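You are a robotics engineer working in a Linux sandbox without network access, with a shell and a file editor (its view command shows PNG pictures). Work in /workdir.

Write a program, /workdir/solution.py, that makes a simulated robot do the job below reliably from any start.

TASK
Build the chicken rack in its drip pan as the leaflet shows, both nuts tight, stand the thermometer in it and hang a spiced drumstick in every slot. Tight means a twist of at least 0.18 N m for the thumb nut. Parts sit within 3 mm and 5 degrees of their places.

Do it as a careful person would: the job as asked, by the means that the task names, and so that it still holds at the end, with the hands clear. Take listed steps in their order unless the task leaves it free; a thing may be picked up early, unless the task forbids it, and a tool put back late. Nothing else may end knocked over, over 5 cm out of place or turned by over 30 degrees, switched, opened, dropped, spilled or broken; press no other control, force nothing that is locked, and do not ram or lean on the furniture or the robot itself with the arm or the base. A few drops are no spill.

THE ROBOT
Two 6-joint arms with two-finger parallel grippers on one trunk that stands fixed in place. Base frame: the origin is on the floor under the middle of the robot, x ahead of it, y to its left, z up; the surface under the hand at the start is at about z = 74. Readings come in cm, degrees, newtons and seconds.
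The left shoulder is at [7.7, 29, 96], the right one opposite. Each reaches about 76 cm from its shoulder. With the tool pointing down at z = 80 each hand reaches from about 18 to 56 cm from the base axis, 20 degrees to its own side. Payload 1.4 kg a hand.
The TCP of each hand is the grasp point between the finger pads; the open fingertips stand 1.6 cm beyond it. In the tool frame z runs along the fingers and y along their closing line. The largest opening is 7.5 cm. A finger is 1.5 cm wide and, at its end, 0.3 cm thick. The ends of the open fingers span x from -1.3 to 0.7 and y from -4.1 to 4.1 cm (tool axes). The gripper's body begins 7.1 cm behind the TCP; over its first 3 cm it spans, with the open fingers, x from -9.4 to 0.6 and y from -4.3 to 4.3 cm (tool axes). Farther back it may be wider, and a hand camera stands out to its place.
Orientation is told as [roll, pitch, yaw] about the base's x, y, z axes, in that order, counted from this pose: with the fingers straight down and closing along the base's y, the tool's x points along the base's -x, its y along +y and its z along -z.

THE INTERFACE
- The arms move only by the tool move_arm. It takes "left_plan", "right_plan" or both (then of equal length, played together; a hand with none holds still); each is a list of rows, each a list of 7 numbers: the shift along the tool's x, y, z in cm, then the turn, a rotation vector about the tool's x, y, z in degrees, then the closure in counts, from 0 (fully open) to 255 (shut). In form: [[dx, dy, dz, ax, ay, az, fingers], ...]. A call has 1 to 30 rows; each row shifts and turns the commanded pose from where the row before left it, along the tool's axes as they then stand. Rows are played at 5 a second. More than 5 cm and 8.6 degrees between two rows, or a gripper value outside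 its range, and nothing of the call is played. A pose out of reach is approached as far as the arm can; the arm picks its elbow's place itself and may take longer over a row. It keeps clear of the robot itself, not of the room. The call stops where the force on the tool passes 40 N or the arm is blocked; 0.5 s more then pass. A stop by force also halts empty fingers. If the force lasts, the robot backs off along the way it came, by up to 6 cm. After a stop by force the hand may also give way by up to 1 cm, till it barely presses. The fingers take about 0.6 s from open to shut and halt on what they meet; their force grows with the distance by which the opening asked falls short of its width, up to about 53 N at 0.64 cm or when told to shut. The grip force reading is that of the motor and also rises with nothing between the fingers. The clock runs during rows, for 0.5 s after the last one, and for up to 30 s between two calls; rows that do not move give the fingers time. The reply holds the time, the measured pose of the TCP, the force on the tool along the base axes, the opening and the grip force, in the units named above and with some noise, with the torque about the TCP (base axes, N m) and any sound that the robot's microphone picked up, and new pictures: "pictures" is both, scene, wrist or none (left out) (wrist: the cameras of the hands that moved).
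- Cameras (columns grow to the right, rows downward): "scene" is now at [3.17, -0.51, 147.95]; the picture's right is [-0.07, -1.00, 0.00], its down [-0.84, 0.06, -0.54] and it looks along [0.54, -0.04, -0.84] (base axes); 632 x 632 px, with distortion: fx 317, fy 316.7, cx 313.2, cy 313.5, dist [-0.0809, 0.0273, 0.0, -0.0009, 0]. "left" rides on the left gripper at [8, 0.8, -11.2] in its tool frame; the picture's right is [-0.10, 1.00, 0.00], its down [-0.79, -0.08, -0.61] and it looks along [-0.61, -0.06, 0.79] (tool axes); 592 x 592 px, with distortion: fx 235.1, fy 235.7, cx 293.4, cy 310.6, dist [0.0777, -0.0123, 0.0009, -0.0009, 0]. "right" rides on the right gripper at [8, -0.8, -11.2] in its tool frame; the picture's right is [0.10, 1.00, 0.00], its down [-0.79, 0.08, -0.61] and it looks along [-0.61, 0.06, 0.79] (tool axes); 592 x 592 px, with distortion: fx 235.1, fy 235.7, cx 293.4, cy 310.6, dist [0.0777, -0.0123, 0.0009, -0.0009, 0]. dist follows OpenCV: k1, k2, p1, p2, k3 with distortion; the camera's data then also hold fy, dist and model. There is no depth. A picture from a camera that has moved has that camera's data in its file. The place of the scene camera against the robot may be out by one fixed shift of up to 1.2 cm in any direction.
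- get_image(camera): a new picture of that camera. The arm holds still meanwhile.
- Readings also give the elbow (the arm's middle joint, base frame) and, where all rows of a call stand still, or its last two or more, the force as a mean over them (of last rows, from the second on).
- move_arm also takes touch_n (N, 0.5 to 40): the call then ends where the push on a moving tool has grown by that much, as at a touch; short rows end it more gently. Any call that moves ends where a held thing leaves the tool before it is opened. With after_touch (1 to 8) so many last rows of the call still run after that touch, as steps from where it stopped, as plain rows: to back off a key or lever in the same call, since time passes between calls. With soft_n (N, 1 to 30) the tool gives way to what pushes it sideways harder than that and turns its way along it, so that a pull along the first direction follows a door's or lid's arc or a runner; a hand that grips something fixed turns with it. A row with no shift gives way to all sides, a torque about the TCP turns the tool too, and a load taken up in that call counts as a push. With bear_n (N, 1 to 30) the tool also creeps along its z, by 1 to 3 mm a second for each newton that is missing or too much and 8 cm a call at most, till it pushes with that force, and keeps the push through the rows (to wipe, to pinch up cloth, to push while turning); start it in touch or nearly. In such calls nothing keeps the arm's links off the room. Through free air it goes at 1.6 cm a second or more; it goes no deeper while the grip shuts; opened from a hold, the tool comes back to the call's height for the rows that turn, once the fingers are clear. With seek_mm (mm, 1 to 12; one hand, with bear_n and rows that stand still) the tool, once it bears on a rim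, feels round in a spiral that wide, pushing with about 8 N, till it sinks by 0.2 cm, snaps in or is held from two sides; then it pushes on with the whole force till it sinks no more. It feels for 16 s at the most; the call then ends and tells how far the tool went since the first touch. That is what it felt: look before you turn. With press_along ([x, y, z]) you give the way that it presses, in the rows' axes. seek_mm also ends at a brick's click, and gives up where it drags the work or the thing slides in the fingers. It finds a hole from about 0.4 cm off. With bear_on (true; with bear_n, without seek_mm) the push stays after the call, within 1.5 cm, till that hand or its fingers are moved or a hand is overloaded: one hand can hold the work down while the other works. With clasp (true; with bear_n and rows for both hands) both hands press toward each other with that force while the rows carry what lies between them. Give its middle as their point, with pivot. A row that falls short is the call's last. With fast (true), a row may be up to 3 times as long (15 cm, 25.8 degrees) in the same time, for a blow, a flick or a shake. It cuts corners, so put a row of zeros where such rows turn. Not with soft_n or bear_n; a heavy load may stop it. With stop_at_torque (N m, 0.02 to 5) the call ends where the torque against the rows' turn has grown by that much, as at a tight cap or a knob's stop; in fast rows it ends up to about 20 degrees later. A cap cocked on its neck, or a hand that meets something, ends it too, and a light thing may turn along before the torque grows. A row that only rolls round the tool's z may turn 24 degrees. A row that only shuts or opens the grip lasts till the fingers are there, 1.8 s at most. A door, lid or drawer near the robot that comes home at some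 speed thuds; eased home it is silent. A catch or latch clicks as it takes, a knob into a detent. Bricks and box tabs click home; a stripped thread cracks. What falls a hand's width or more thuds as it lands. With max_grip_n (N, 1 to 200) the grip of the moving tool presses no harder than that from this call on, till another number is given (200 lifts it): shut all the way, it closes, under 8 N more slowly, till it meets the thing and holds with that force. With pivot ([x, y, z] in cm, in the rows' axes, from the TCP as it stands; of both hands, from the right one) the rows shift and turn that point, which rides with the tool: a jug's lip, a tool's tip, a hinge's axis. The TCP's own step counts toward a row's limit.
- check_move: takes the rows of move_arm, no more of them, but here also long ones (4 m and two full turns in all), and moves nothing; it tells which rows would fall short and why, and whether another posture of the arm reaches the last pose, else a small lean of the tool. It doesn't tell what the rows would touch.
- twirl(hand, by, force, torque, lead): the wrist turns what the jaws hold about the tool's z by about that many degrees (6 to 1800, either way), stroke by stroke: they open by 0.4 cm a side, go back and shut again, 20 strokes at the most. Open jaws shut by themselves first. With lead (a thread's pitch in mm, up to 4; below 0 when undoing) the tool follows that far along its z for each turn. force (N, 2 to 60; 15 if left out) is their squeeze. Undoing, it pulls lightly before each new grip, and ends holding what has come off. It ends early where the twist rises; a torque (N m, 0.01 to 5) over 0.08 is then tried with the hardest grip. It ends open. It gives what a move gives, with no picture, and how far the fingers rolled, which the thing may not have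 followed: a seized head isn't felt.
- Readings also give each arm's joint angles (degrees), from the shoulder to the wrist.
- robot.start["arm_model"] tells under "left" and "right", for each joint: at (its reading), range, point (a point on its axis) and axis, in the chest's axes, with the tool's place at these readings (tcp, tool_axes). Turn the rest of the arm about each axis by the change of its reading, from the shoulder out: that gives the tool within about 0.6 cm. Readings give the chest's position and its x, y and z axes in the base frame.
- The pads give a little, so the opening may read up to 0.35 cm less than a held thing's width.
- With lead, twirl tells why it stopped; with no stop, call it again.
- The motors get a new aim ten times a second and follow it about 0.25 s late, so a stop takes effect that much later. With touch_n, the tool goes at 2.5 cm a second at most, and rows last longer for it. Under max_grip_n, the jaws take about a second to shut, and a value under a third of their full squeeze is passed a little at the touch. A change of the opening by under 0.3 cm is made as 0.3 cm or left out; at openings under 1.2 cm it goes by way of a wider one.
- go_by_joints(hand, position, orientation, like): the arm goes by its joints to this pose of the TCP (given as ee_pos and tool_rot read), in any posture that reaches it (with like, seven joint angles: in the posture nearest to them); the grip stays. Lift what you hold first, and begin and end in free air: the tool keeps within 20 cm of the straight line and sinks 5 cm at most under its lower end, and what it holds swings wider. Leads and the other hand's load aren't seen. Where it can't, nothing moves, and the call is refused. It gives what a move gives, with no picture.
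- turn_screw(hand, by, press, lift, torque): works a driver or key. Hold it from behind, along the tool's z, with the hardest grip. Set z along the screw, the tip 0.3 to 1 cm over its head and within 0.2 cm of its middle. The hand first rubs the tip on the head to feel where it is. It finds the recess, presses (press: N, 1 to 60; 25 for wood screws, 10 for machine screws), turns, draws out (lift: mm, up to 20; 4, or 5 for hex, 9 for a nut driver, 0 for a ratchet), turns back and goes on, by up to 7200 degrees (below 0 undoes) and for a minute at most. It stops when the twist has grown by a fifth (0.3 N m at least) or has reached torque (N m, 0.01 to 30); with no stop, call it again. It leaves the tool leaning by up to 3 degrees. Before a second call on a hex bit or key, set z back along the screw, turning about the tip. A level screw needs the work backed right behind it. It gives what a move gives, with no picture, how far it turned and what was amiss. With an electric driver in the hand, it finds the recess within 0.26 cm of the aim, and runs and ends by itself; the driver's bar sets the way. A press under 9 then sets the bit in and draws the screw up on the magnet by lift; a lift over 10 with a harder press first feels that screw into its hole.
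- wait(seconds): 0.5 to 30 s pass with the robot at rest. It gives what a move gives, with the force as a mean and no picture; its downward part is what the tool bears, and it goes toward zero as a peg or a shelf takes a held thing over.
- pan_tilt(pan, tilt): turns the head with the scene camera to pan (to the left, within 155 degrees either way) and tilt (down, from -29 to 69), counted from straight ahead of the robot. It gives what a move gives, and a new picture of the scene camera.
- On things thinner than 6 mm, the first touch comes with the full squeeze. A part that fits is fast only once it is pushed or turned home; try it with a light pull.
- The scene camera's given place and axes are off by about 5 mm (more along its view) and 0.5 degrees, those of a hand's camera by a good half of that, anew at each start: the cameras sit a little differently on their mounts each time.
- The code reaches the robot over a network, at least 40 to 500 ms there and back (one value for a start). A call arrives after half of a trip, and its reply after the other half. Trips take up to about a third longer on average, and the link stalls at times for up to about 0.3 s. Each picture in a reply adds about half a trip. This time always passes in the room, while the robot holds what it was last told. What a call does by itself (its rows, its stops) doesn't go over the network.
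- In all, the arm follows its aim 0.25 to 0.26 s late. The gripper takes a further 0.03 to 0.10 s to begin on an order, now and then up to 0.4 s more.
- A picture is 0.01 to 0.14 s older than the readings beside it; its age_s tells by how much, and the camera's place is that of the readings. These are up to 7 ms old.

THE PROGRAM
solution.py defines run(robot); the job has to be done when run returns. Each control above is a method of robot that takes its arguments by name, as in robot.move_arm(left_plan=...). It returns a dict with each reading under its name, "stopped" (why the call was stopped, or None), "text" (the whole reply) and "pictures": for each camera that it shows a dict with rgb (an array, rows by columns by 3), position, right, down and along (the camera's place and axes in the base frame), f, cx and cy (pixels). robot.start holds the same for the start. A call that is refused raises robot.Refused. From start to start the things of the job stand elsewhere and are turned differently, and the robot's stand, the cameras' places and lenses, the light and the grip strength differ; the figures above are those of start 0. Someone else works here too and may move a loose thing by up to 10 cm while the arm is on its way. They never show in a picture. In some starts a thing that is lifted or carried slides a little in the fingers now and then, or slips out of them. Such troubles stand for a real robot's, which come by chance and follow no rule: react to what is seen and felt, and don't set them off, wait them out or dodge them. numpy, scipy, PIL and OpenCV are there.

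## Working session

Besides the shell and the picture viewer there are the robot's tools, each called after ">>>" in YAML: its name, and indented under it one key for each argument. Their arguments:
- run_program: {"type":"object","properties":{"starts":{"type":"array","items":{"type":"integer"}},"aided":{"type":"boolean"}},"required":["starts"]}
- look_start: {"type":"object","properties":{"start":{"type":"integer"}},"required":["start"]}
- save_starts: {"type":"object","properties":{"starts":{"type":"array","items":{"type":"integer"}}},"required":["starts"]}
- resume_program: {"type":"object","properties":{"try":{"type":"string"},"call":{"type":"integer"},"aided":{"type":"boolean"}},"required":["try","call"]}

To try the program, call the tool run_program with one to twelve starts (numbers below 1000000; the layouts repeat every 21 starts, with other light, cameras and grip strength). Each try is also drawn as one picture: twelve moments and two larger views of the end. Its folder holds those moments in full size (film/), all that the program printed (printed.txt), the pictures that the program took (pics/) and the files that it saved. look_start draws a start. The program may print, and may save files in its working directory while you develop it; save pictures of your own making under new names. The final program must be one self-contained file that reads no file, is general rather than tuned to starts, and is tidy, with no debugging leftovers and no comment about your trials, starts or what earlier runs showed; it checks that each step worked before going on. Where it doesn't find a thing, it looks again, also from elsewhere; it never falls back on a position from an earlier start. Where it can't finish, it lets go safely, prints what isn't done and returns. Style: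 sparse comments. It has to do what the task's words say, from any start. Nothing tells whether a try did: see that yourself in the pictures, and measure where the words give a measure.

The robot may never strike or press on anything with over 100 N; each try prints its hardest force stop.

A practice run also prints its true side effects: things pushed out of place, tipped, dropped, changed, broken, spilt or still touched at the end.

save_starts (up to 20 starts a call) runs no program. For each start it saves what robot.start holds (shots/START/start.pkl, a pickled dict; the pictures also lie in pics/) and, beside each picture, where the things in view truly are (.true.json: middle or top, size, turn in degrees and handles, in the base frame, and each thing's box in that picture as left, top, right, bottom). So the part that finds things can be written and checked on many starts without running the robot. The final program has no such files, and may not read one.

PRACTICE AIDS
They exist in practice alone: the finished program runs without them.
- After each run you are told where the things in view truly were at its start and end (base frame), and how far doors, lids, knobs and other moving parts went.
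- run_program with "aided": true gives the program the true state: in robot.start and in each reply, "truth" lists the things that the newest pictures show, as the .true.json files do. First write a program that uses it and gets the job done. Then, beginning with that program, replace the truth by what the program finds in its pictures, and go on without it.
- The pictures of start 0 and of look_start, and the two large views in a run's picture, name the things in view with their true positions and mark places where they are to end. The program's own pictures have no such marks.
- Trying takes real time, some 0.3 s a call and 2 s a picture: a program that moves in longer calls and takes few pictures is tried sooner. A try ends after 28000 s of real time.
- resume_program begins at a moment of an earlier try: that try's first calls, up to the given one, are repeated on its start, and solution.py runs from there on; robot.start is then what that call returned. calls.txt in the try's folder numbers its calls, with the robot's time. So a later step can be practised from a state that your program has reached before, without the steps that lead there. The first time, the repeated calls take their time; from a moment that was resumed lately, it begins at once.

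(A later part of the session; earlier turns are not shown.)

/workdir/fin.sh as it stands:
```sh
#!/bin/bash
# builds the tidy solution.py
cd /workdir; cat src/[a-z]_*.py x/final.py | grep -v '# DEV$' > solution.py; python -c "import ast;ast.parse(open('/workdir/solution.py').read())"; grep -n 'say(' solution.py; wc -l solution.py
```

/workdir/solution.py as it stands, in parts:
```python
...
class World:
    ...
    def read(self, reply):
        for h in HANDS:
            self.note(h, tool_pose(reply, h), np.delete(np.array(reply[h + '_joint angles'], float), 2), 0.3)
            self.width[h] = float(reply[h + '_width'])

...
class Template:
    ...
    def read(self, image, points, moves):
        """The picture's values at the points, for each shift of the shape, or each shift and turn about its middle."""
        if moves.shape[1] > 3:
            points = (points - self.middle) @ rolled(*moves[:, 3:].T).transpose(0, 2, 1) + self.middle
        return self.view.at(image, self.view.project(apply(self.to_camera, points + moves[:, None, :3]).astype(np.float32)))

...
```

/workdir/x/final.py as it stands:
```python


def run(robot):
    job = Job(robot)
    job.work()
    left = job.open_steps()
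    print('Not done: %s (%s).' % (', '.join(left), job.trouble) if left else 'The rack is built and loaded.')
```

```bash
cd /workdir && cat src/e_vision.py src/g_find.py; cat x/dev.py x/full.py
```

```text
# ---------------------------------------------------------------- pictures

def camera_pose(picture):
    u, _, vt = np.linalg.svd(np.c_[picture['right'], picture['down'], picture['along']])
    return pose(picture['position'], u @ vt)


def ramp(v, low, high):
    return np.clip((v - low) / (high - low), 0, 1)


class View:
    def __init__(self, camera, picture):
        self.camera = camera
        self.told = camera_pose(picture)
        self.f = np.array([picture['f'], picture.get('fy', picture['f'])])
        self.centre = np.array([picture['cx'], picture['cy']])
        self.dist = np.asarray(picture.get('dist', np.zeros(5)), float)
        rgb = np.asarray(picture['rgb'], np.float32)
        self.size = np.array(rgb.shape[1::-1])
        few = rgb[::4, ::4].reshape(-1, 3)
        pale = few[few.min(1) >= np.percentile(few.min(1), 88)]
        white = np.median(pale, axis=0) + 1
        self.rgb = cv2.GaussianBlur(rgb * (white.mean() / white) * min(200 / white.mean(), 1.8), (0, 0), 0.7)
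        self.maps = {}
        self.readings = None

    def project(self, P):
        """From the camera's frame to pixels."""
        k1, k2, p1, p2 = self.dist[:4]
        z = np.maximum(P[..., 2], 0.5)
        x, y = np.clip(P[..., 0] / z, -1.6, 1.6), np.clip(P[..., 1] / z, -1.6, 1.6)
        r = x * x + y * y
        g = 1 + r * (k1 + r * k2) + 2 * (p1 * y + p2 * x)
        return np.stack([x * g + p2 * r, y * g + p1 * r], -1) * self.f + self.centre

    def slope(self, P):
        """Pixels, and how they follow each point's shift."""
        uv = self.project(P)
        return uv, np.stack([self.project(P + 1e-3 * e) - uv for e in (X, Y, Z)], -1) * 1e3

    def inside(self, P, margin=3):
        uv = self.project(P)
        return (P[..., 2] > 2) & (uv >= margin).all(-1) & (uv < self.size - 1 - margin).all(-1)

    def at(self, image, uv):
        ij = np.clip((uv + 0.5).astype(int), 0, self.size - 1)
        return image[ij[..., 1], ij[..., 0]]

    def colour(self, name):
        """How far each pixel has that colour, from 0 to 1."""
        if name not in self.maps:
            r, g, b = np.log(self.rgb + 12).transpose(2, 0, 1)
            light = self.rgb.mean(2)
            warmth, yellow = r - b, cv2.GaussianBlur(self.rgb @ np.float32([-0.3, 1.3, -1]), (0, 0), 1)
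            wood = np.dstack([warmth, yellow, np.ones_like(g)]) * ((warmth > 0.3) & (r - g < 0.42))[..., None]
            around = cv2.GaussianBlur(wood[::4, ::4] + np.float32([6e-4, 2e-2, 1e-3]), (0, 0), 9)
            around = cv2.resize(around[..., :2] / around[..., 2:], tuple(self.size))
            plain = ramp(warmth / around[..., 0], 0.72, 0.35)
            self.maps.update(grey=plain * ramp(light, 35, 70), black=plain * ramp(light, 140, 70),
                             orange=ramp(r - g, 0.33, 0.45) * ramp(self.rgb[..., 0], 85, 130),
                             pine=ramp(yellow / np.maximum(around[..., 1], 14), 1.1, 1.7))
            self.maps['laden'] = np.maximum(ramp(self.rgb[..., 0], 90, 135), self.maps['orange'])
        return self.maps[name]

    def edge_field(self, blur):
        """Per pixel: the doubled direction of edges, and the ways in which light and redness grow."""
        if 'edges' not in self.maps:
            def soft(image, floor):
                g = np.dstack([cv2.Sobel(image, -1, 1, 0), cv2.Sobel(image, -1, 0, 1)]) / 8
                size = np.hypot(g[..., 0], g[..., 1])
                return g / (cv2.dilate(size, np.ones((3, 3))) + floor)[..., None]
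            logs = np.log(self.rgb + 20)
            light = soft(logs @ np.float32([0.2, 0.3, 0.5]), 0.06)
            red = soft(cv2.GaussianBlur(logs[..., 0] - logs[..., 1], (0, 0), 0.8), 0.04)
            x, y = light[..., 0], light[..., 1]
            self.maps['edges'] = np.dstack([x * x - y * y, 2 * x * y, light * np.hypot(x, y)[..., None], red])
        if blur not in self.maps:
            self.maps[blur] = cv2.GaussianBlur(self.maps['edges'], (0, 0), blur) * max(1.0, 0.9 * blur)
        return self.maps[blur]

    def find_edges(self, uv, normal, look, reach):
        """The likeliest edge along each outward normal: its offset in pixels, and how clear it is."""
        far = math.ceil(reach.max()) + 1.5
        s = np.arange(-far, far + 0.1, 0.5)
        line = uv[:, None] + s[:, None] * normal[:, None]
        along = (normal[:, ::-1] * [1.3, -1.3])[:, None]
        profile = sum(cv2.remap(self.rgb, (line + k * along).astype(np.float32), None, cv2.INTER_LINEAR,
                                borderMode=cv2.BORDER_REPLICATE) for k in (-1, 0, 1)) / 3
        step = profile[:, 2:] - profile[:, :-2]
        logs = np.log(profile + 12)
        ratio = logs[:, 2:] - logs[:, :-2]
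        size, level = np.linalg.norm(step, axis=2) / 1.73, profile[:, 1:-1].mean(2)
        lighter, paler, look, s = step.sum(2) > 0, ratio[..., 1] - ratio[..., 0], look[:, None], s[2:-2]
        suits = np.select([look == DARK, look == BRIGHT, look == ORANGE, look == METAL],
                          [lighter * (0.15 + 0.85 * ramp(level - 2 * size, 110, 50)), ~lighter,
                           np.maximum(ramp(paler, 0.005, 0.04), 0.4 * ~lighter * ramp(paler, -0.035, -0.015)),
                           0.25 + 0.75 * ramp(ratio[..., 0] - ratio[..., 2], -0.03, 0.03)], 1.0)
        clear = (suits * size / (level + 60))[:, 1:-1] / 0.03
        peak = (size[:, 1:-1] >= size[:, 2:]) & (size[:, 1:-1] > size[:, :-2]) & (abs(s) <= reach[:, None])
        score = peak * clear ** 2 / (1 + clear) ** 1.5 * np.exp(-(s / reach[:, None]) ** 2)
        i, rows = score.argmax(1), np.arange(len(uv))
        a, b, c = size[rows, i], size[rows, i + 1], size[rows, i + 2]
        offset = s[i] + 0.25 * np.clip((a - c) / (a - 2 * b + c - 1e-6), -1, 1)
        return offset, peak[rows, i] * ramp(clear[rows, i], 0.25, 1.2)


def field_weights(normal, look):
    """What to multiply the edge field with, for edges of that look and outward normal."""
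    x, y = normal.T
    light = np.select([look == DARK, look == BRIGHT, look == METAL], [0.7, -0.7, -0.3])[:, None]
    red = -0.65 * (look == ORANGE)[:, None]
    return np.c_[np.c_[x * x - y * y, 2 * x * y] * (1 - abs(light) - abs(red)), normal * light, normal * red]


# ---------------------------------------------------------------- finding things

# For each kind: its colour, the turn after which it looks the same, and the ways in which it can lie.
KINDS = {
    'table': (None, 0, [pose()]),
    'leaflet': ('grey', 60, [pose()]),
    'board': ('laden', 180, [pose()]),
    'drumstick': ('orange', 360, [pose(1.9 * Z, Rx(96))]),
    'pan': ('grey', 180, [pose()]),
    'rail': ('grey', 180, [pose()]),
    'brace': ('grey', 180, [pose(0.6 * Z)]),
    'upright': ('grey', 180, [pose()] + [T for a in (1, -1) for T in (pose(1.4 * Z, Ry(91.3 * a)), pose(5.1 * Z, Rx(102 * a)))]),
    'block': ('pine', 90, [pose()]),
    'thermometer': ('grey', 360, [pose(1.8 * Z, Rx(90)), pose(1.1 * Z, Rx(77)), pose(4.15 * Z, Rx(180))]),
    'nut': ('black', 0, [pose(), pose(1.8 * Z, Rx(180))] + [pose(1.46 * Z, Rz(a) @ Rx(90)) for a in range(0, 360, 45)]),
}
ALIKE = {'grey': ('grey', 'laden', 'orange', 'black'), 'black': ('black', 'grey'), 'orange': ('orange',),
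         'laden': ('laden',), 'pine': ('laden', 'orange', 'grey')}


class Template:
    """Points on, just inside and just outside the outline of a shape in one picture."""

    def __init__(self, shape, T, view, C, count):
        self.view, self.to_camera, self.middle = view, inv(C), apply(T, shape.middle)
        eye = apply(inv(T), C[:3, 3])
        E = max(shape.outline(eye), shape.outline(eye + 2 * X)[:1], key=len)
        total = np.cumsum(np.linalg.norm(E[:, 3:6], axis=1))
        E = E[np.searchsorted(total, (np.arange(count) + 0.5) / count * total[-1])]
        P = E[:, :3]
        across = unit(np.cross(E[:, 3:6], eye - P))
        across *= np.where((across * E[:, 6:9]).sum(1) < 0, -1, 1)[:, None]
        middles = (P + np.roll(P, count // 3, 0))[::2] / 2
        probes = np.r_[P + 0.6 * across, P - 1.0 * across, P - 0.5 * across, middles]
        on = np.split(shape.hides(eye, 3 * probes - 2 * eye), [count, 2 * count, 3 * count])
        inner = P - np.select(on[1:3], [0.5, 0.3], 0.16)[:, None] * across
        self.inner, self.outer = apply(T, np.r_[inner[~on[0]], middles[on[3]]]), apply(T, probes[:count][~on[0]])
        seen = ~shape.hides(eye, P)
        self.edges = apply(T, P[seen])
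        uv, along, outward = (view.project(apply(inv(C) @ T, P + d)) for d in (0, E[:, 3:6], 0.1 * across))
        normal = unit((along - uv)[:, ::-1] * [1, -1])
        self.weights = field_weights(normal * np.sign((normal * (outward - uv)).sum(1))[:, None], E[:, 9])[seen]

    def trim(self, world, thing):
        """Drops the points that are out of sight; gives the share that is left."""
        P = np.r_[self.inner, self.outer, self.edges]
        seen = self.view.inside(apply(self.to_camera, P))
        seen &= ~world.hidden(self.view.camera, inv(self.to_camera)[:3, 3], np.maximum(P, [-999, -999, TABLE + 0.7]), thing)
        a, b, c = np.split(seen, [len(self.inner), len(P) - len(self.edges)])
        self.inner, self.outer, self.edges, self.weights = self.inner[a], self.outer[b], self.edges[c], self.weights[c]
        return min(part.sum() / max(len(part), 1) for part in (a, b, c))

    def read(self, image, points, moves):
        """The picture's values at the points, for each shift of the shape, or each shift and turn about its middle."""
        if moves.shape[1] > 3:
            points = (points - self.middle) @ rolled(*moves[:, 3:].T).transpose(0, 2, 1) + self.middle
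        return self.view.at(image, self.view.project(apply(self.to_camera, points + moves[:, None, :3]).astype(np.float32)))

    def contrast(self, image, moves):
        return self.read(image, self.inner, moves).mean(1) - self.read(image, self.outer, moves).mean(1)

    def sharpness(self, blur, moves):
        return (self.read(self.view.edge_field(blur), self.edges, moves) * self.weights).sum(2).mean(1)


def ground(world, P):
    """The height of the table, a board or the pan's floor under each point."""
    height = np.full(len(P), TABLE)
    for t in world.all('board') + world.all('pan'):
        if t.known:
            over = t.shape.distance(apply(inv(world.pose(t)), P) * [1, 1, 0] + 0.15 * Z) < 0
            height[over] = TABLE + (BOARD if t.kind == 'board' else FLOOR)
    return height


def on_table(world, P, inset=0.0):
    table = world.one('table')
    return (abs(apply(inv(table.local), P))[:, :2] < np.array(TABLE_HALF) - inset).all(1) | (not table.known)


def spots(world, centre, radius, step):
    line = np.arange(-radius, radius + 0.1, step)
    P = np.stack(np.meshgrid(line, line, [0]), -1).reshape(-1, 3)
    P = P[np.linalg.norm(P, axis=1) <= radius] + [*centre[:2], TABLE]
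    return P[on_table(world, P, (0, -5))]


class Finder:
    """Searches one picture for a thing that lies on the table."""

    def __init__(self, world, view, thing):
        self.world, self.view, self.thing = world.then(view), view, thing
        self.camera = self.world.camera(view.camera)[0]
        self.colour, self.period, self.rests = KINDS[thing.kind]
        self.step, self.turn = 1.0 if thing.shape.extent > 17 else 0.6, min(20, 90 / thing.shape.extent)
        self.image = self.unexplained() if self.colour else None

    def unexplained(self):
        """The map of the thing's colour, toned down where the robot or another thing accounts for it."""
        world, view = self.world, self.view
        mask = np.zeros(view.rgb.shape[:2], np.uint8)
        bodies = [(t.shape.solids[self.colour == 'black' and t.kind == 'pan':], world.pose(t)) for t in world.things
                  if t.known and t is not self.thing and (t.kind == 'leaflet' or KINDS[t.kind][0] in ALIKE[self.colour])]
        bodies += [(gripper_shape(round(world.width[h], 1)).solids, world.pose(h)) for h in HANDS]
        for solids, T in bodies + [(STAND.solids, pose())]:
            for *_, corners in solids:
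                t = np.linspace(0, 1, 9 if np.ptp(corners) > 20 else 1)[:, None, None, None]
                P = apply(inv(self.camera) @ T, (corners + t * (corners[:8, None] - corners)).reshape(-1, 3))
                P = P[P[:, 2] > 0.5 * abs(P[:, :2]).max(1)]
                if len(P):
                    hull = cv2.convexHull(view.project(P).round().astype(np.int32))
                    cv2.fillConvexPoly(mask, hull, 1)
                    cv2.polylines(mask, [hull], True, 1, 2)
        return np.where(mask, 0.2 * view.colour(self.colour), view.colour(self.colour))

    def guesses(self, grid, fallen, by_edges):
        """Rough poses with their scores."""
        grid, found = grid[self.view.inside(apply(inv(self.camera), grid), -20)], []
        for rest in self.rests[:None if fallen else 1] if len(grid) else ():
            for yaw in np.arange(-self.period / 2, self.period / 2 + 0.1, self.turn):
                T = pose(grid.mean(0), Rz(yaw)) @ rest
                template = Template(self.thing.shape, T, self.view, self.camera, 48)
                if not (len(template.edges) and len(template.outer)):
                    continue
                moves = grid - grid.mean(0)
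                if by_edges:
                    scores = template.sharpness(2.5, moves)
                else:
                    moves = moves[template.read(self.image, template.inner[-2:], moves).max(1) > 0.15]
                    moves = moves[template.read(self.image, template.inner[::7], moves).mean(1) > 0.3]
                    scores = template.contrast(self.image, moves) + template.sharpness(2.5, moves)
                for _ in range(12 if len(moves) else 0):
                    best = scores.argmax()
                    found.append((scores[best], shifted(T, moves[best])))
                    scores[np.linalg.norm(moves - moves[best], axis=1) < 2] = -1
        return found


def distinct(found, count):
    picked = []
    for score, T in sorted(found, key=lambda f: -f[0]):
        if score > 0 and len(picked) < count and all(norm(gap(T, U) * np.repeat([1, 0.05], 3)) > 2 for _, U in picked):
            picked.append((score, T))
    return picked


def refine(finders, T, spread, rng):
    """The pose near T that fits all the pictures best, with its score."""
    thing, judges = finders[0].thing, []
    for f in finders:
        template = Template(thing.shape, T, f.view, f.camera, 110)
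        pixels = f.view.f[0] / norm(f.camera[:3, 3] - T[:3, 3])
        weight = template.trim(f.world, thing) ** 2 * min(1, pixels * thing.shape.extent / 20)
        judges += [(f, template, weight, pixels)] * bool(weight > 0.03)
    best, scores, n = np.zeros((1, 6)), np.zeros(1), 7 * np.count_nonzero(spread) ** 2
    for scale in (0.8, 0.5, 0.25, 0.1) if judges else ():
        moves, scores = np.r_[best, rng.choice(best, n) + rng.normal(size=(n, 6)) * spread * scale], 0
        for f, template, weight, pixels in judges:
            sharpness = template.sharpness(2.5 if scale * pixels > 2 else 1.2, moves)
            scores += weight * (1.4 * sharpness + 0.6 * (sharpness if f.image is None else template.contrast(f.image, moves)))
        best = moves[np.argsort(-scores)[:1 + n // 64]]
    middle = apply(T, thing.shape.middle)
    return (scores.max() / (sum(judge[2] for judge in judges) + 0.2),
            pose(middle + best[0, :3], rolled(*best[0, 3:])) @ pose(-middle) @ T)


def find(world, views, thing, centre, radius, fallen=False, count=8):
    """The likeliest poses of a thing with their scores, best first; a fallen thing may lean on something."""
    finders = [Finder(world, view, thing) for view in views]
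    first, found = finders[0], []
    grid = spots(world, centre, radius, first.step)
    modes = [True] if first.image is None else [False, True] if fallen and radius < 16 else [False]
    guesses = [g for f in finders for by_edges in modes for g in distinct(f.guesses(grid, fallen, by_edges), count)]
    for _, T in distinct(guesses, 3 * count):
        T = shifted(T, (ground(world, T[None, :3, 3])[0] - TABLE) * Z * bool(MASS.get(thing.kind)))
        score, T = refine(finders, T, np.r_[first.step, first.step, 0, 0, 0, 0.7 * min(first.turn, first.period)], world.rng)
        found.append((score, T))
        for size in (2, 1, 0.5) if fallen else ():
            score, T = refine(finders, T, size * np.repeat([0.8, 6 + first.turn / 3], 3), world.rng)
            sunk = TABLE - (apply(T, thing.shape.balls[:, :3])[:, 2] - thing.shape.balls[:, 3]).min()
            found.append((score - 0.07 - 0.15 * max(sunk - 0.3, 0), T))
    return distinct(found, 3 * count)

# ---- development aids
import pickle, time, traceback
np.set_printoptions(precision=2, suppress=True, linewidth=190)
KIND={'drip pan':'pan','rack upright':'upright','cross brace':'brace','slotted rail':'rail','oven thermometer':'thermometer','spiced drumstick':'drumstick','thumb nut':'nut'}
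MID={'pan':1,'upright':8.2,'brace':0,'rail':1,'thermometer':0,'drumstick':0,'nut':.9}
def true_pose(t):
    k=KIND[t['name']]
    R=Rz(t['yaw'])@Rx(t['tilt']) if k in('drumstick','thermometer') else Rz(t['yaw']+90)
    return k,pose(np.array(t['centre'])-R[:,2]*MID[k],R)
class Recorder:
    def __init__(s, robot):
        s.robot=robot; s.Refused=robot.Refused; s.start=robot.start; s.log=[('start',{},s.pack(robot.start))]
    def pack(s,r):
        r=dict(r)
        if r.get('pictures'): r['pictures']={c:{**p,'rgb':BASE[0]+len(getattr(s,'log')) if 'log' in vars(s) else None} for c,p in r['pictures'].items()}
        return r
    def __getattr__(s,name):
        def f(**kw):
            r=getattr(s.robot,name)(**kw); s.log.append((name,kw,s.pack(r))); s.last=r; return r
        return f
    def save(s): pickle.dump(s.log,open('log.pkl','wb'))
def room18(w,truth):
    for t in truth:
        k,T=true_pose(t); w.put(next(a for a in w.all(k) if not a.known),T,lying(.04,.3))
    w.put(w.one('leaflet'),pose((59.96,-11.95,74),Rz(3.03)),lying(.3,.5)); w.put(w.one('block'),pose((50,-41,74)),lying(.1,.5))
    w.put(w.all('board')[0],pose((40.5,-25.65,74),Rz(1)),lying(.3,.5)); w.put(w.all('board')[1],pose((38.4,18.4,74),Rz(-2.7)),lying(.3,.5)); w.put(w.one('table'),pose((53,-3,74)),lying(.5,.2))
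LOG=open('dbg.txt','w'); REC=[]
def say(*a):
    print('%4d'%(len(REC[0].log)-1+BASE[0] if REC else 0),*a,file=LOG,flush=True)
def off(w,t,truth):
    T=w.pose(t); c=[U for k,U in map(true_pose,[a for a in truth or [] if a['name'] in KIND]) if k==t.kind and norm(U[:3,3]-T[:3,3])<5]
    if not c: return None
    m=[0,0,MID[t.kind]]; return min((apply(T,m)-apply(U,m) for U in c),key=norm)
def report(w,truth):
    for t in w.things:
        if t.kind!='drumstick' or not t.known: say('  ',t.kind,t.known and (w.pose(t)[:3,3],round(heading(w.pose(t)[:,0])),off(w,t,truth)))
def instrument(j,r):
    REC.append(r); w=j.world; look=j.look
    def look2(cameras,*things,**k):
        pre=snapshot(j); A=[w.pose(h) for h in cameras if h!='scene']; L=[t.local for t in things]; t0=time.time(); s=look(cameras,*things,**k); t0=time.time()-t0
        say('see',''.join(c[0] for c in cameras),'inn',*['%.2f'%norm(gap(a,w.pose(h))[:3]) for a,h in zip(A,[c for c in cameras if c!='scene'])],' '.join('%s%d'%(t.kind[:2],min(9,v*10)) for t,v in s.items() if t.kind not in('drumstick','board','leaflet') and t not in things),'d'+''.join('%d'%min(9,v*10) for t,v in s.items() if t.kind=='drumstick' and t not in things),
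            *['| %s %.2f moved %.2f/%.1f'%(t.kind[:2],s.get(t,-1),norm(gap(l,t.local)[:3]),norm(gap(l,t.local)[3:])) for t,l in zip(things,L)],*[off(w,t,r.last.get('truth'))-off(w,j.pan,r.last.get('truth')) for t in things if t is not j.pan and off(w,t,r.last.get('truth')) is not None and off(w,j.pan,r.last.get('truth')) is not None])
        for i,view in zip(range(-len(cameras),0),list(j.views)[-len(cameras):]):
            r.log[i][2]['world']=([(t.known,t.parent if not isinstance(t.parent,Thing) else w.things.index(t.parent),t.local) for t in w.things],w.x.copy(),view.readings,w.mount)
        if any(s.get(t,1)<.7 or norm(gap(l,t.local)[:3])>.3 for t,l in zip(things,L)): r.log[-1][2]['pre']=pre
        return s
    j.look=look2
    plan=j.plan
    def plan2(things,way):
        t0=time.time(); hop=plan(things,way); thing=hop.thing; T=w.pose(thing)@hop.take.spin@hop.grip.pose; U=hop.way[-1]@hop.give.spin@hop.grip.pose
        say('PLAN' if hop.way is way else 'DETOUR',thing.kind,'%.0fs'%(time.time()-t0),hop.arm.hand,'w',hop.grip.width,'%.1f'%hop.take.opening,'at',T[:3,3].round(),'q',hop.arm.solve(T).round(),'to',U[:3,3].round(),'q',hop.arm.solve(U).round(),'cost %.1f %.1f %.1f'%(hop.take.cost,hop.give.cost,hop.cost)); return hop
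    j.plan=plan2
    for a in j.arms.values():
        def wrap_(a=a,jaws=a.jaws,call=a.call):
            def jaws2(*x,**k): jaws(*x,**k); x[0]==0 and LOUD[0]<50 and say('jaws',x,a.width,a.reply[a.hand+'_grasp_force'])
            def call2(*x,**k):
                try: return call(*x,**k)
                except Trouble as e: x[0]!="move_arm" and say("REFUSED",e); raise
                finally:
                    extra=[l for l in a.reply['text'].split('\n') if not l.startswith(('left_','right_','time','chest','head','left joints','right joints','stops so far'))]
                    if extra: say('TEXT',extra)
            def settle2(goal,point=(0,0,0),*x,settle=a.settle,**k):
                n=len(r.log); f=a.follow; L=[gap(goal,a.tool,point)]
                def f2(*y,**z): f(*y,**z); L.append(gap(goal,a.tool,point))
                a.follow=f2
                try: return settle(goal,point,*x,**k)
                finally:
                    del a.follow; len(L)>LOUD[0] and say("settle",*[l[:3] for l in L])
            a.jaws=jaws2; a.call=call2; a.settle=settle2
        wrap_()
    global find
    f0=find
    def find2(w,views,thing,*a,**k):
        t0=time.time(); f=f0(w,views,thing,*a,**k); g=[]
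        for s,T in f:
            if all(norm(T[:3,3]-U[:3,3])>4 for _,U in g): g.append((s,T))
        say('find',thing.kind,'%.0fs'%(time.time()-t0),' '.join('%.2f(%.0f,%.0f)'%(s,T[0,3],T[1,3]) for s,T in g[:len(w.all(thing.kind))+2][-4:])); return f
    find=find2
def stare(j,arm,point,way,near,far=None,spread=12):
    w=j.world; n=6000; rng=w.rng; d=unit(unit(way)+rng.normal(size=(n,3))*math.radians(spread)); x=unit(np.cross(rng.normal(size=(n,3)),d))
    C=np.tile(np.eye(4),(n,1,1)); C[:,:3,:3]=np.stack([x,np.cross(d,x),d],-1)@Rx(rng.uniform(-40,-5,n)); r=rng.uniform(near,far or near+3,n); C[:,:3,3]=point-d*r[:,None]
    Q=arm.solve(C@inv(w.mount[arm.hand])); ok=spare(Q).min(1)>2; Q,d,r=Q[ok],d[ok],r[ok]; ok=arm.clearance(Q,load=arm.load)>1.2; Q,d,r=Q[ok],d[ok],r[ok]
    arm.travel(Q[np.argmin(strain(Q)+20*(1-d@unit(way))+4*r/near)])
def snapshot(j):
    w=j.world; n=len(REC[0].log)-1+BASE[0]; idx=lambda p:w.things.index(p) if isinstance(p,Thing) else p
    return pickle.dumps(dict(n=n,things=[{**{k:v for k,v in vars(t).items() if k!='shape'},'parent':idx(t.parent)} for t in w.things],
           w={k:v for k,v in vars(w).items() if k not in('things','see')},arms={h:{k:({x:y for x,y in v.items() if x!='pictures'} if k=='reply' else v) for k,v in vars(a).items() if k not in('robot','world') and not callable(v)} for h,a in j.arms.items()},
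           job={k:v for k,v in vars(j).items() if isinstance(v,(int,float,np.ndarray,str))},hop=j.hop and (j.hop.cost,idx(j.hop.thing),j.hop.arm.hand,tuple(j.hop.grip),tuple(j.hop.take),tuple(j.hop.give),j.hop.way)))
def checkpoint(j,name):
    n=len(REC[0].log)-1+BASE[0]; open('ck%d.pkl'%n,'wb').write(snapshot(j))
BASE=[0]; LOUD=[2]
def restore(j,path):
    if '@' in path: path,i=path.split('@'); d=pickle.loads(pickle.load(open(path+'/log.pkl','rb'))[int(i)][2]['ck'])
    else: d=pickle.load(open(path,'rb'))
    w=j.world; vars(w).update(d['w']); BASE[0]=d['n']; vars(j).update(d['job'])
    for t,v in zip(w.things,d['things']):
        vars(t).update(v)
        if isinstance(t.parent,int): t.parent=w.things[t.parent]
    for h,a in j.arms.items(): vars(a).update({k:v for k,v in d['arms'][h].items() if not(k.startswith('drag') and len(v)!=len(a.drag))})
    if 'aim' not in d['w']: w.aim={h:d['arms'][h]['aim'] for h in HANDS}; w.adrift=set(HANDS)
    h=d.get('hop'); j.hop=h and Hop(h[0],w.things[h[1]],j.arms[h[2]],Grip(*h[3]),Reach(*h[4]),Reach(*h[5]),h[6])
def begin(robot,resume=None):
    r=Recorder(robot)
    if resume:
        s=pickle.load(open('/workdir/shots/0/start.pkl','rb')); r.start={**s,**{k:v for k,v in robot.start.items() if k!='pictures'}}
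    j=Job(r)
    if resume: restore(j,'/workdir/runs/'+resume)
    instrument(j,r); return r,j

def run(robot):
    r, j = begin(robot); t0=time.time()
    try: j.work()
    except Exception: say(traceback.format_exc()); print(traceback.format_exc()[-100:])
    say('END',list(j.open_steps()),'sim',j.arms['right'].reply['time'],'wall',time.time()-t0); print('open:',len(j.open_steps()))
    r.save()
```

```bash
cd /workdir && ./fin.sh && python - <<'E'
import ast,re,collections
s=open('solution.py').read(); t=ast.parse(s)
names=collections.Counter()
for n in ast.walk(t):
    if isinstance(n,ast.Name) and isinstance(n.ctx,ast.Load): names[n.id]+=1
    if isinstance(n,ast.Attribute) and isinstance(n.ctx,ast.Load): names[n.attr]+=1
defs=set()
for n in ast.walk(t):
    if isinstance(n,(ast.FunctionDef,ast.ClassDef)): defs.add(n.name)
    if isinstance(n,ast.Name) and isinstance(n.ctx,ast.Store): defs.add(n.id)
    if isinstance(n,ast.Attribute) and isinstance(n.ctx,ast.Store): defs.add(n.attr)
print('unused',[d for d in defs if not names[d]])
# per function unused locals / args
for f in ast.walk(t):
    if isinstance(f,ast.FunctionDef):
        st={n.id for n in ast.walk(f) if isinstance(n,ast.Name) and isinstance(n.ctx,ast.Store)}|{a.arg for a in f.args.args}
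        ld={n.id for n in ast.walk(f) if isinstance(n,ast.Name) and isinstance(n.ctx,ast.Load)}
        u=st-ld-{'_','self'}
        if u: print(f.name,u)
L=s.split('\n')
print(collections.Counter(min(len(l)//10*10,150) for l in L if len(l)>110))
for i,l in enumerate(L,1):
    if len(l)>120: print(i,len(l),l.strip()[:200])
E
python -m pyflakes solution.py 2>&1 | head; grep -n '#' solution.py
```

```text
2734 solution.py
unused ['doubt', '_', '__init__']
Counter({110: 64, 120: 39, 130: 6, 140: 2})
821 122 return force_torque(hand, q, -9.81 * Z, apply(load.local, BALANCE.get(load.kind, 0) * Z)) if load else np.zeros(6)
935 125 thing.local = thing.local @ twist(thing.free * twist_of(own @ twist(self.rng.normal(size=6) * sd * jump) @ inv(own)))
945 126 """Fits what is in sight to the pictures; gives, for each whole and each of the things, the edges found and sought."""
949 122 sums[whole(m.thing, things)] += math.sqrt(m.length.sum()) * np.array([m.firm, FAINT.get(m.thing.kind, 1)])
963 122 before, first, others = self.state(), thing.local, [t for t in self.things if whole(t, doubtful) is not thing]
974 127 score -= 0.05 * (size + min(slide, 2) * (thing.parent in HANDS)) + 0.7 * max(self.overlap(thing) - sunk, 0)
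1146 129 'upright': ('grey', 180, [pose()] + [T for a in (1, -1) for T in (pose(1.4 * Z, Ry(91.3 * a)), pose(5.1 * Z, Rx(102 * a)))]),
1182 124 seen &= ~world.hidden(self.view.camera, inv(self.to_camera)[:3, 3], np.maximum(P, [-999, -999, TABLE + 0.7]), thing)
1191 124 return self.view.at(image, self.view.project(apply(self.to_camera, points + moves[:, None, :3]).astype(np.float32)))
1237 121 if t.known and t is not self.thing and (t.kind == 'leaflet' or KINDS[t.kind][0] in ALIKE[self.colour])]
1294 126 scores += weight * (1.4 * sharpness + 0.6 * (sharpness if f.image is None else template.contrast(f.image, moves)))
1310 125 score, T = refine(finders, T, np.r_[first.step, first.step, 0, 0, 0, 0.7 * min(first.turn, first.period)], world.rng)
1320 128 # By how many degrees a joint trails its aim: friction, its growth with the load, sag, a bias, and ripples of friction and bias.
1321 126 DRAG = np.r_[0.38, 0.44, 0.42, 0.57, 0.65, 0.74, 0, 0.14, 0.14, 0.08, 0.19, 0, 0, -0.02, -0.03, -0.01, -0.09, 0, np.zeros(18)]
1424 124 if self.load and cdist(forward(self.hand, Q)[:, 2, :3], ups).sum(1).max() > norm(ups[0] - ups[1]) + SWAY / care:
1440 131 aim = inverse(self.hand, shifted(forward(self.hand, mine[rng.integers(len(mine))][-1]), rng.normal([-6, 0, 3], 4)))
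1472 122 position, orientation, joints = (self.reply[self.hand + key] for key in ('_ee_pos', '_tool_rot', '_joint angles'))
1486 131 for left in range(1 + int(max(norm(step[:3]) / 4.9, norm(step[3:]) / 8.5) / (3 if options.get('fast') else 1)), 0, -1):
1555 143 if spare(path).min() < -5 and norm(gap(self.world.base(self.hand) @ forward(self.hand, np.clip(path[-1], *LIMITS.T)), goal)[:3]) > 1.2:
1634 121 'upright': [((0, 0, 14.6), Y, 4.0, [0.5], 0.5), ((0, 0, 14.6), X, 2.2, [0.5], 0.5), ((0, 0, 11.5), Y, 2.2, [0.5], 0),
1637 123 'rail': [((x, 0, 1.2), Y, 0.8, [0.9, 1.2], x / 2 - 1.5) for x in (3, 5.5, 8)] + [((0, 0, 1.4), Y, 2.0, [0.8, 1.1], 1)],
1813 131 return norm(M[:3, 3]) > APART.get(kind, 4) and (other.shape.distance(apply(M, balls[:, :3])) > balls[:, 3] - 0.8).all()
1820 130 T = max((T @ pose(R=Rz(a)) for a in range(0, 360, KINDS[kind][1])), key=lambda U: U[:, 0] @ thing.local[:, 0])
1827 140 self.accept(things, find(self.world, views, missing, centre, radius, count=6 + len(things)), LIKELY.get(missing.kind, 0.45))
1906 124 everywhere = sorted((self.on_top(x, y) for x in (12, 36) for y in (-38, -13, 13, 38)), key=lambda p: norm(p - last))
1977 122 hop = (onward or not found) and cheapest(self.hops(thing, starts, self.options(thing, way, 1.0, starts), way))
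2070 121 world.loosen(thing, np.array([0.04, 0.15, 0.04, 1, 0.5, 1]) * (1 + skew), arm.tool[:3, :3], apply(arm.tool, PAD))
2110 123 """Sets down what is in the hand at any free place; if need be, it swings level between the fingers as it lands."""
2171 127 goals = np.array([shifted(arm.tool, 3 * unit(share * Z - (1 - share) * arm.tool[:3, 2])) for share in (0, 0.5, 1)])
2193 127 afresh |= world.follow([self.picture(self.hop.arm.hand)], [thing], [0.5, 1, 1.5, 2] * 6).get(thing, 1) < SEEN + 0.1
2373 128 slanted = [pose((x - 12.85, 0, 2), Rz(a) @ Ry(-13)) @ pose(12.85 * X) for x, a in ((1.8, 10), (0.13, 8), (0.13, 0))]
2426 124 return shifted(T, (apply(self.world.pose(self.post(end)), STUD_TOP * Z) - apply(T, end * SPAN * X)) * [1, 1, 0])
2438 133 return next((t for t in self.world.all(kind) if t.known and t.parent is self.pan and norm(t.local[:3, 3] - point) < 2), None)
2462 122 cameras = self.watch(arm, apply(self.world.pose(nut), np.r_[1.5 * circle(6) + 0.7 * Z, [-0.5 * Z, -2.5 * Z]]))
2538 126 torques.append(reading - np.median([r for _, r in sorted(idle, key=lambda i: abs(i[0] - now()))[:3]] or 0.05))
2675 123 yield 'the %s upright' % ends[end], 'upright', (end * SPAN, 0, FLOOR), functools.partial(self.fit_upright, end)
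2682 133 yield 'drumstick %d' % n, 'drumstick', (x, side * KNOB_OUT, RAIL + HANG), functools.partial(self.hang_drumstick, side, x)
2723 127 any(self.attempt(lambda: self.recover(isinstance(self.trouble, Dropped), self.retrying % 2)) for _ in range(2))
python3.13: No module named pyflakes
21:# ---------------------------------------------------------------- geometry (cm, degrees)
98:# ---------------------------------------------------------------- shapes
246:# ---------------------------------------------------------------- the parts
422:# ---------------------------------------------------------------- the arms
539:# ---------------------------------------------------------------- pictures
654:# ---------------------------------------------------------------- what is known of the room
1086:        # First the errors that shift the whole picture, then those of single things.
1135:# ---------------------------------------------------------------- finding things
1137:# For each kind: its colour, the turn after which it looks the same, and the ways in which it can lie.
1318:# ---------------------------------------------------------------- moving
1320:# By how many degrees a joint trails its aim: friction, its growth with the load, sag, a bias, and ripples of friction and bias.
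1323:STRETCHED = 46  # with a straighter elbow the arm follows its aim unsteadily
1615:# ---------------------------------------------------------------- choosing grips
1736:# ---------------------------------------------------------------- looking
1922:# ---------------------------------------------------------------- taking and putting down
2201:# ---------------------------------------------------------------- the job
2380:        # Between the uprights it cannot slide lengthwise, whatever the pictures suggest.
2393:        # Loose between the fingers and led from side to side, it drops into its far cradle too.
```

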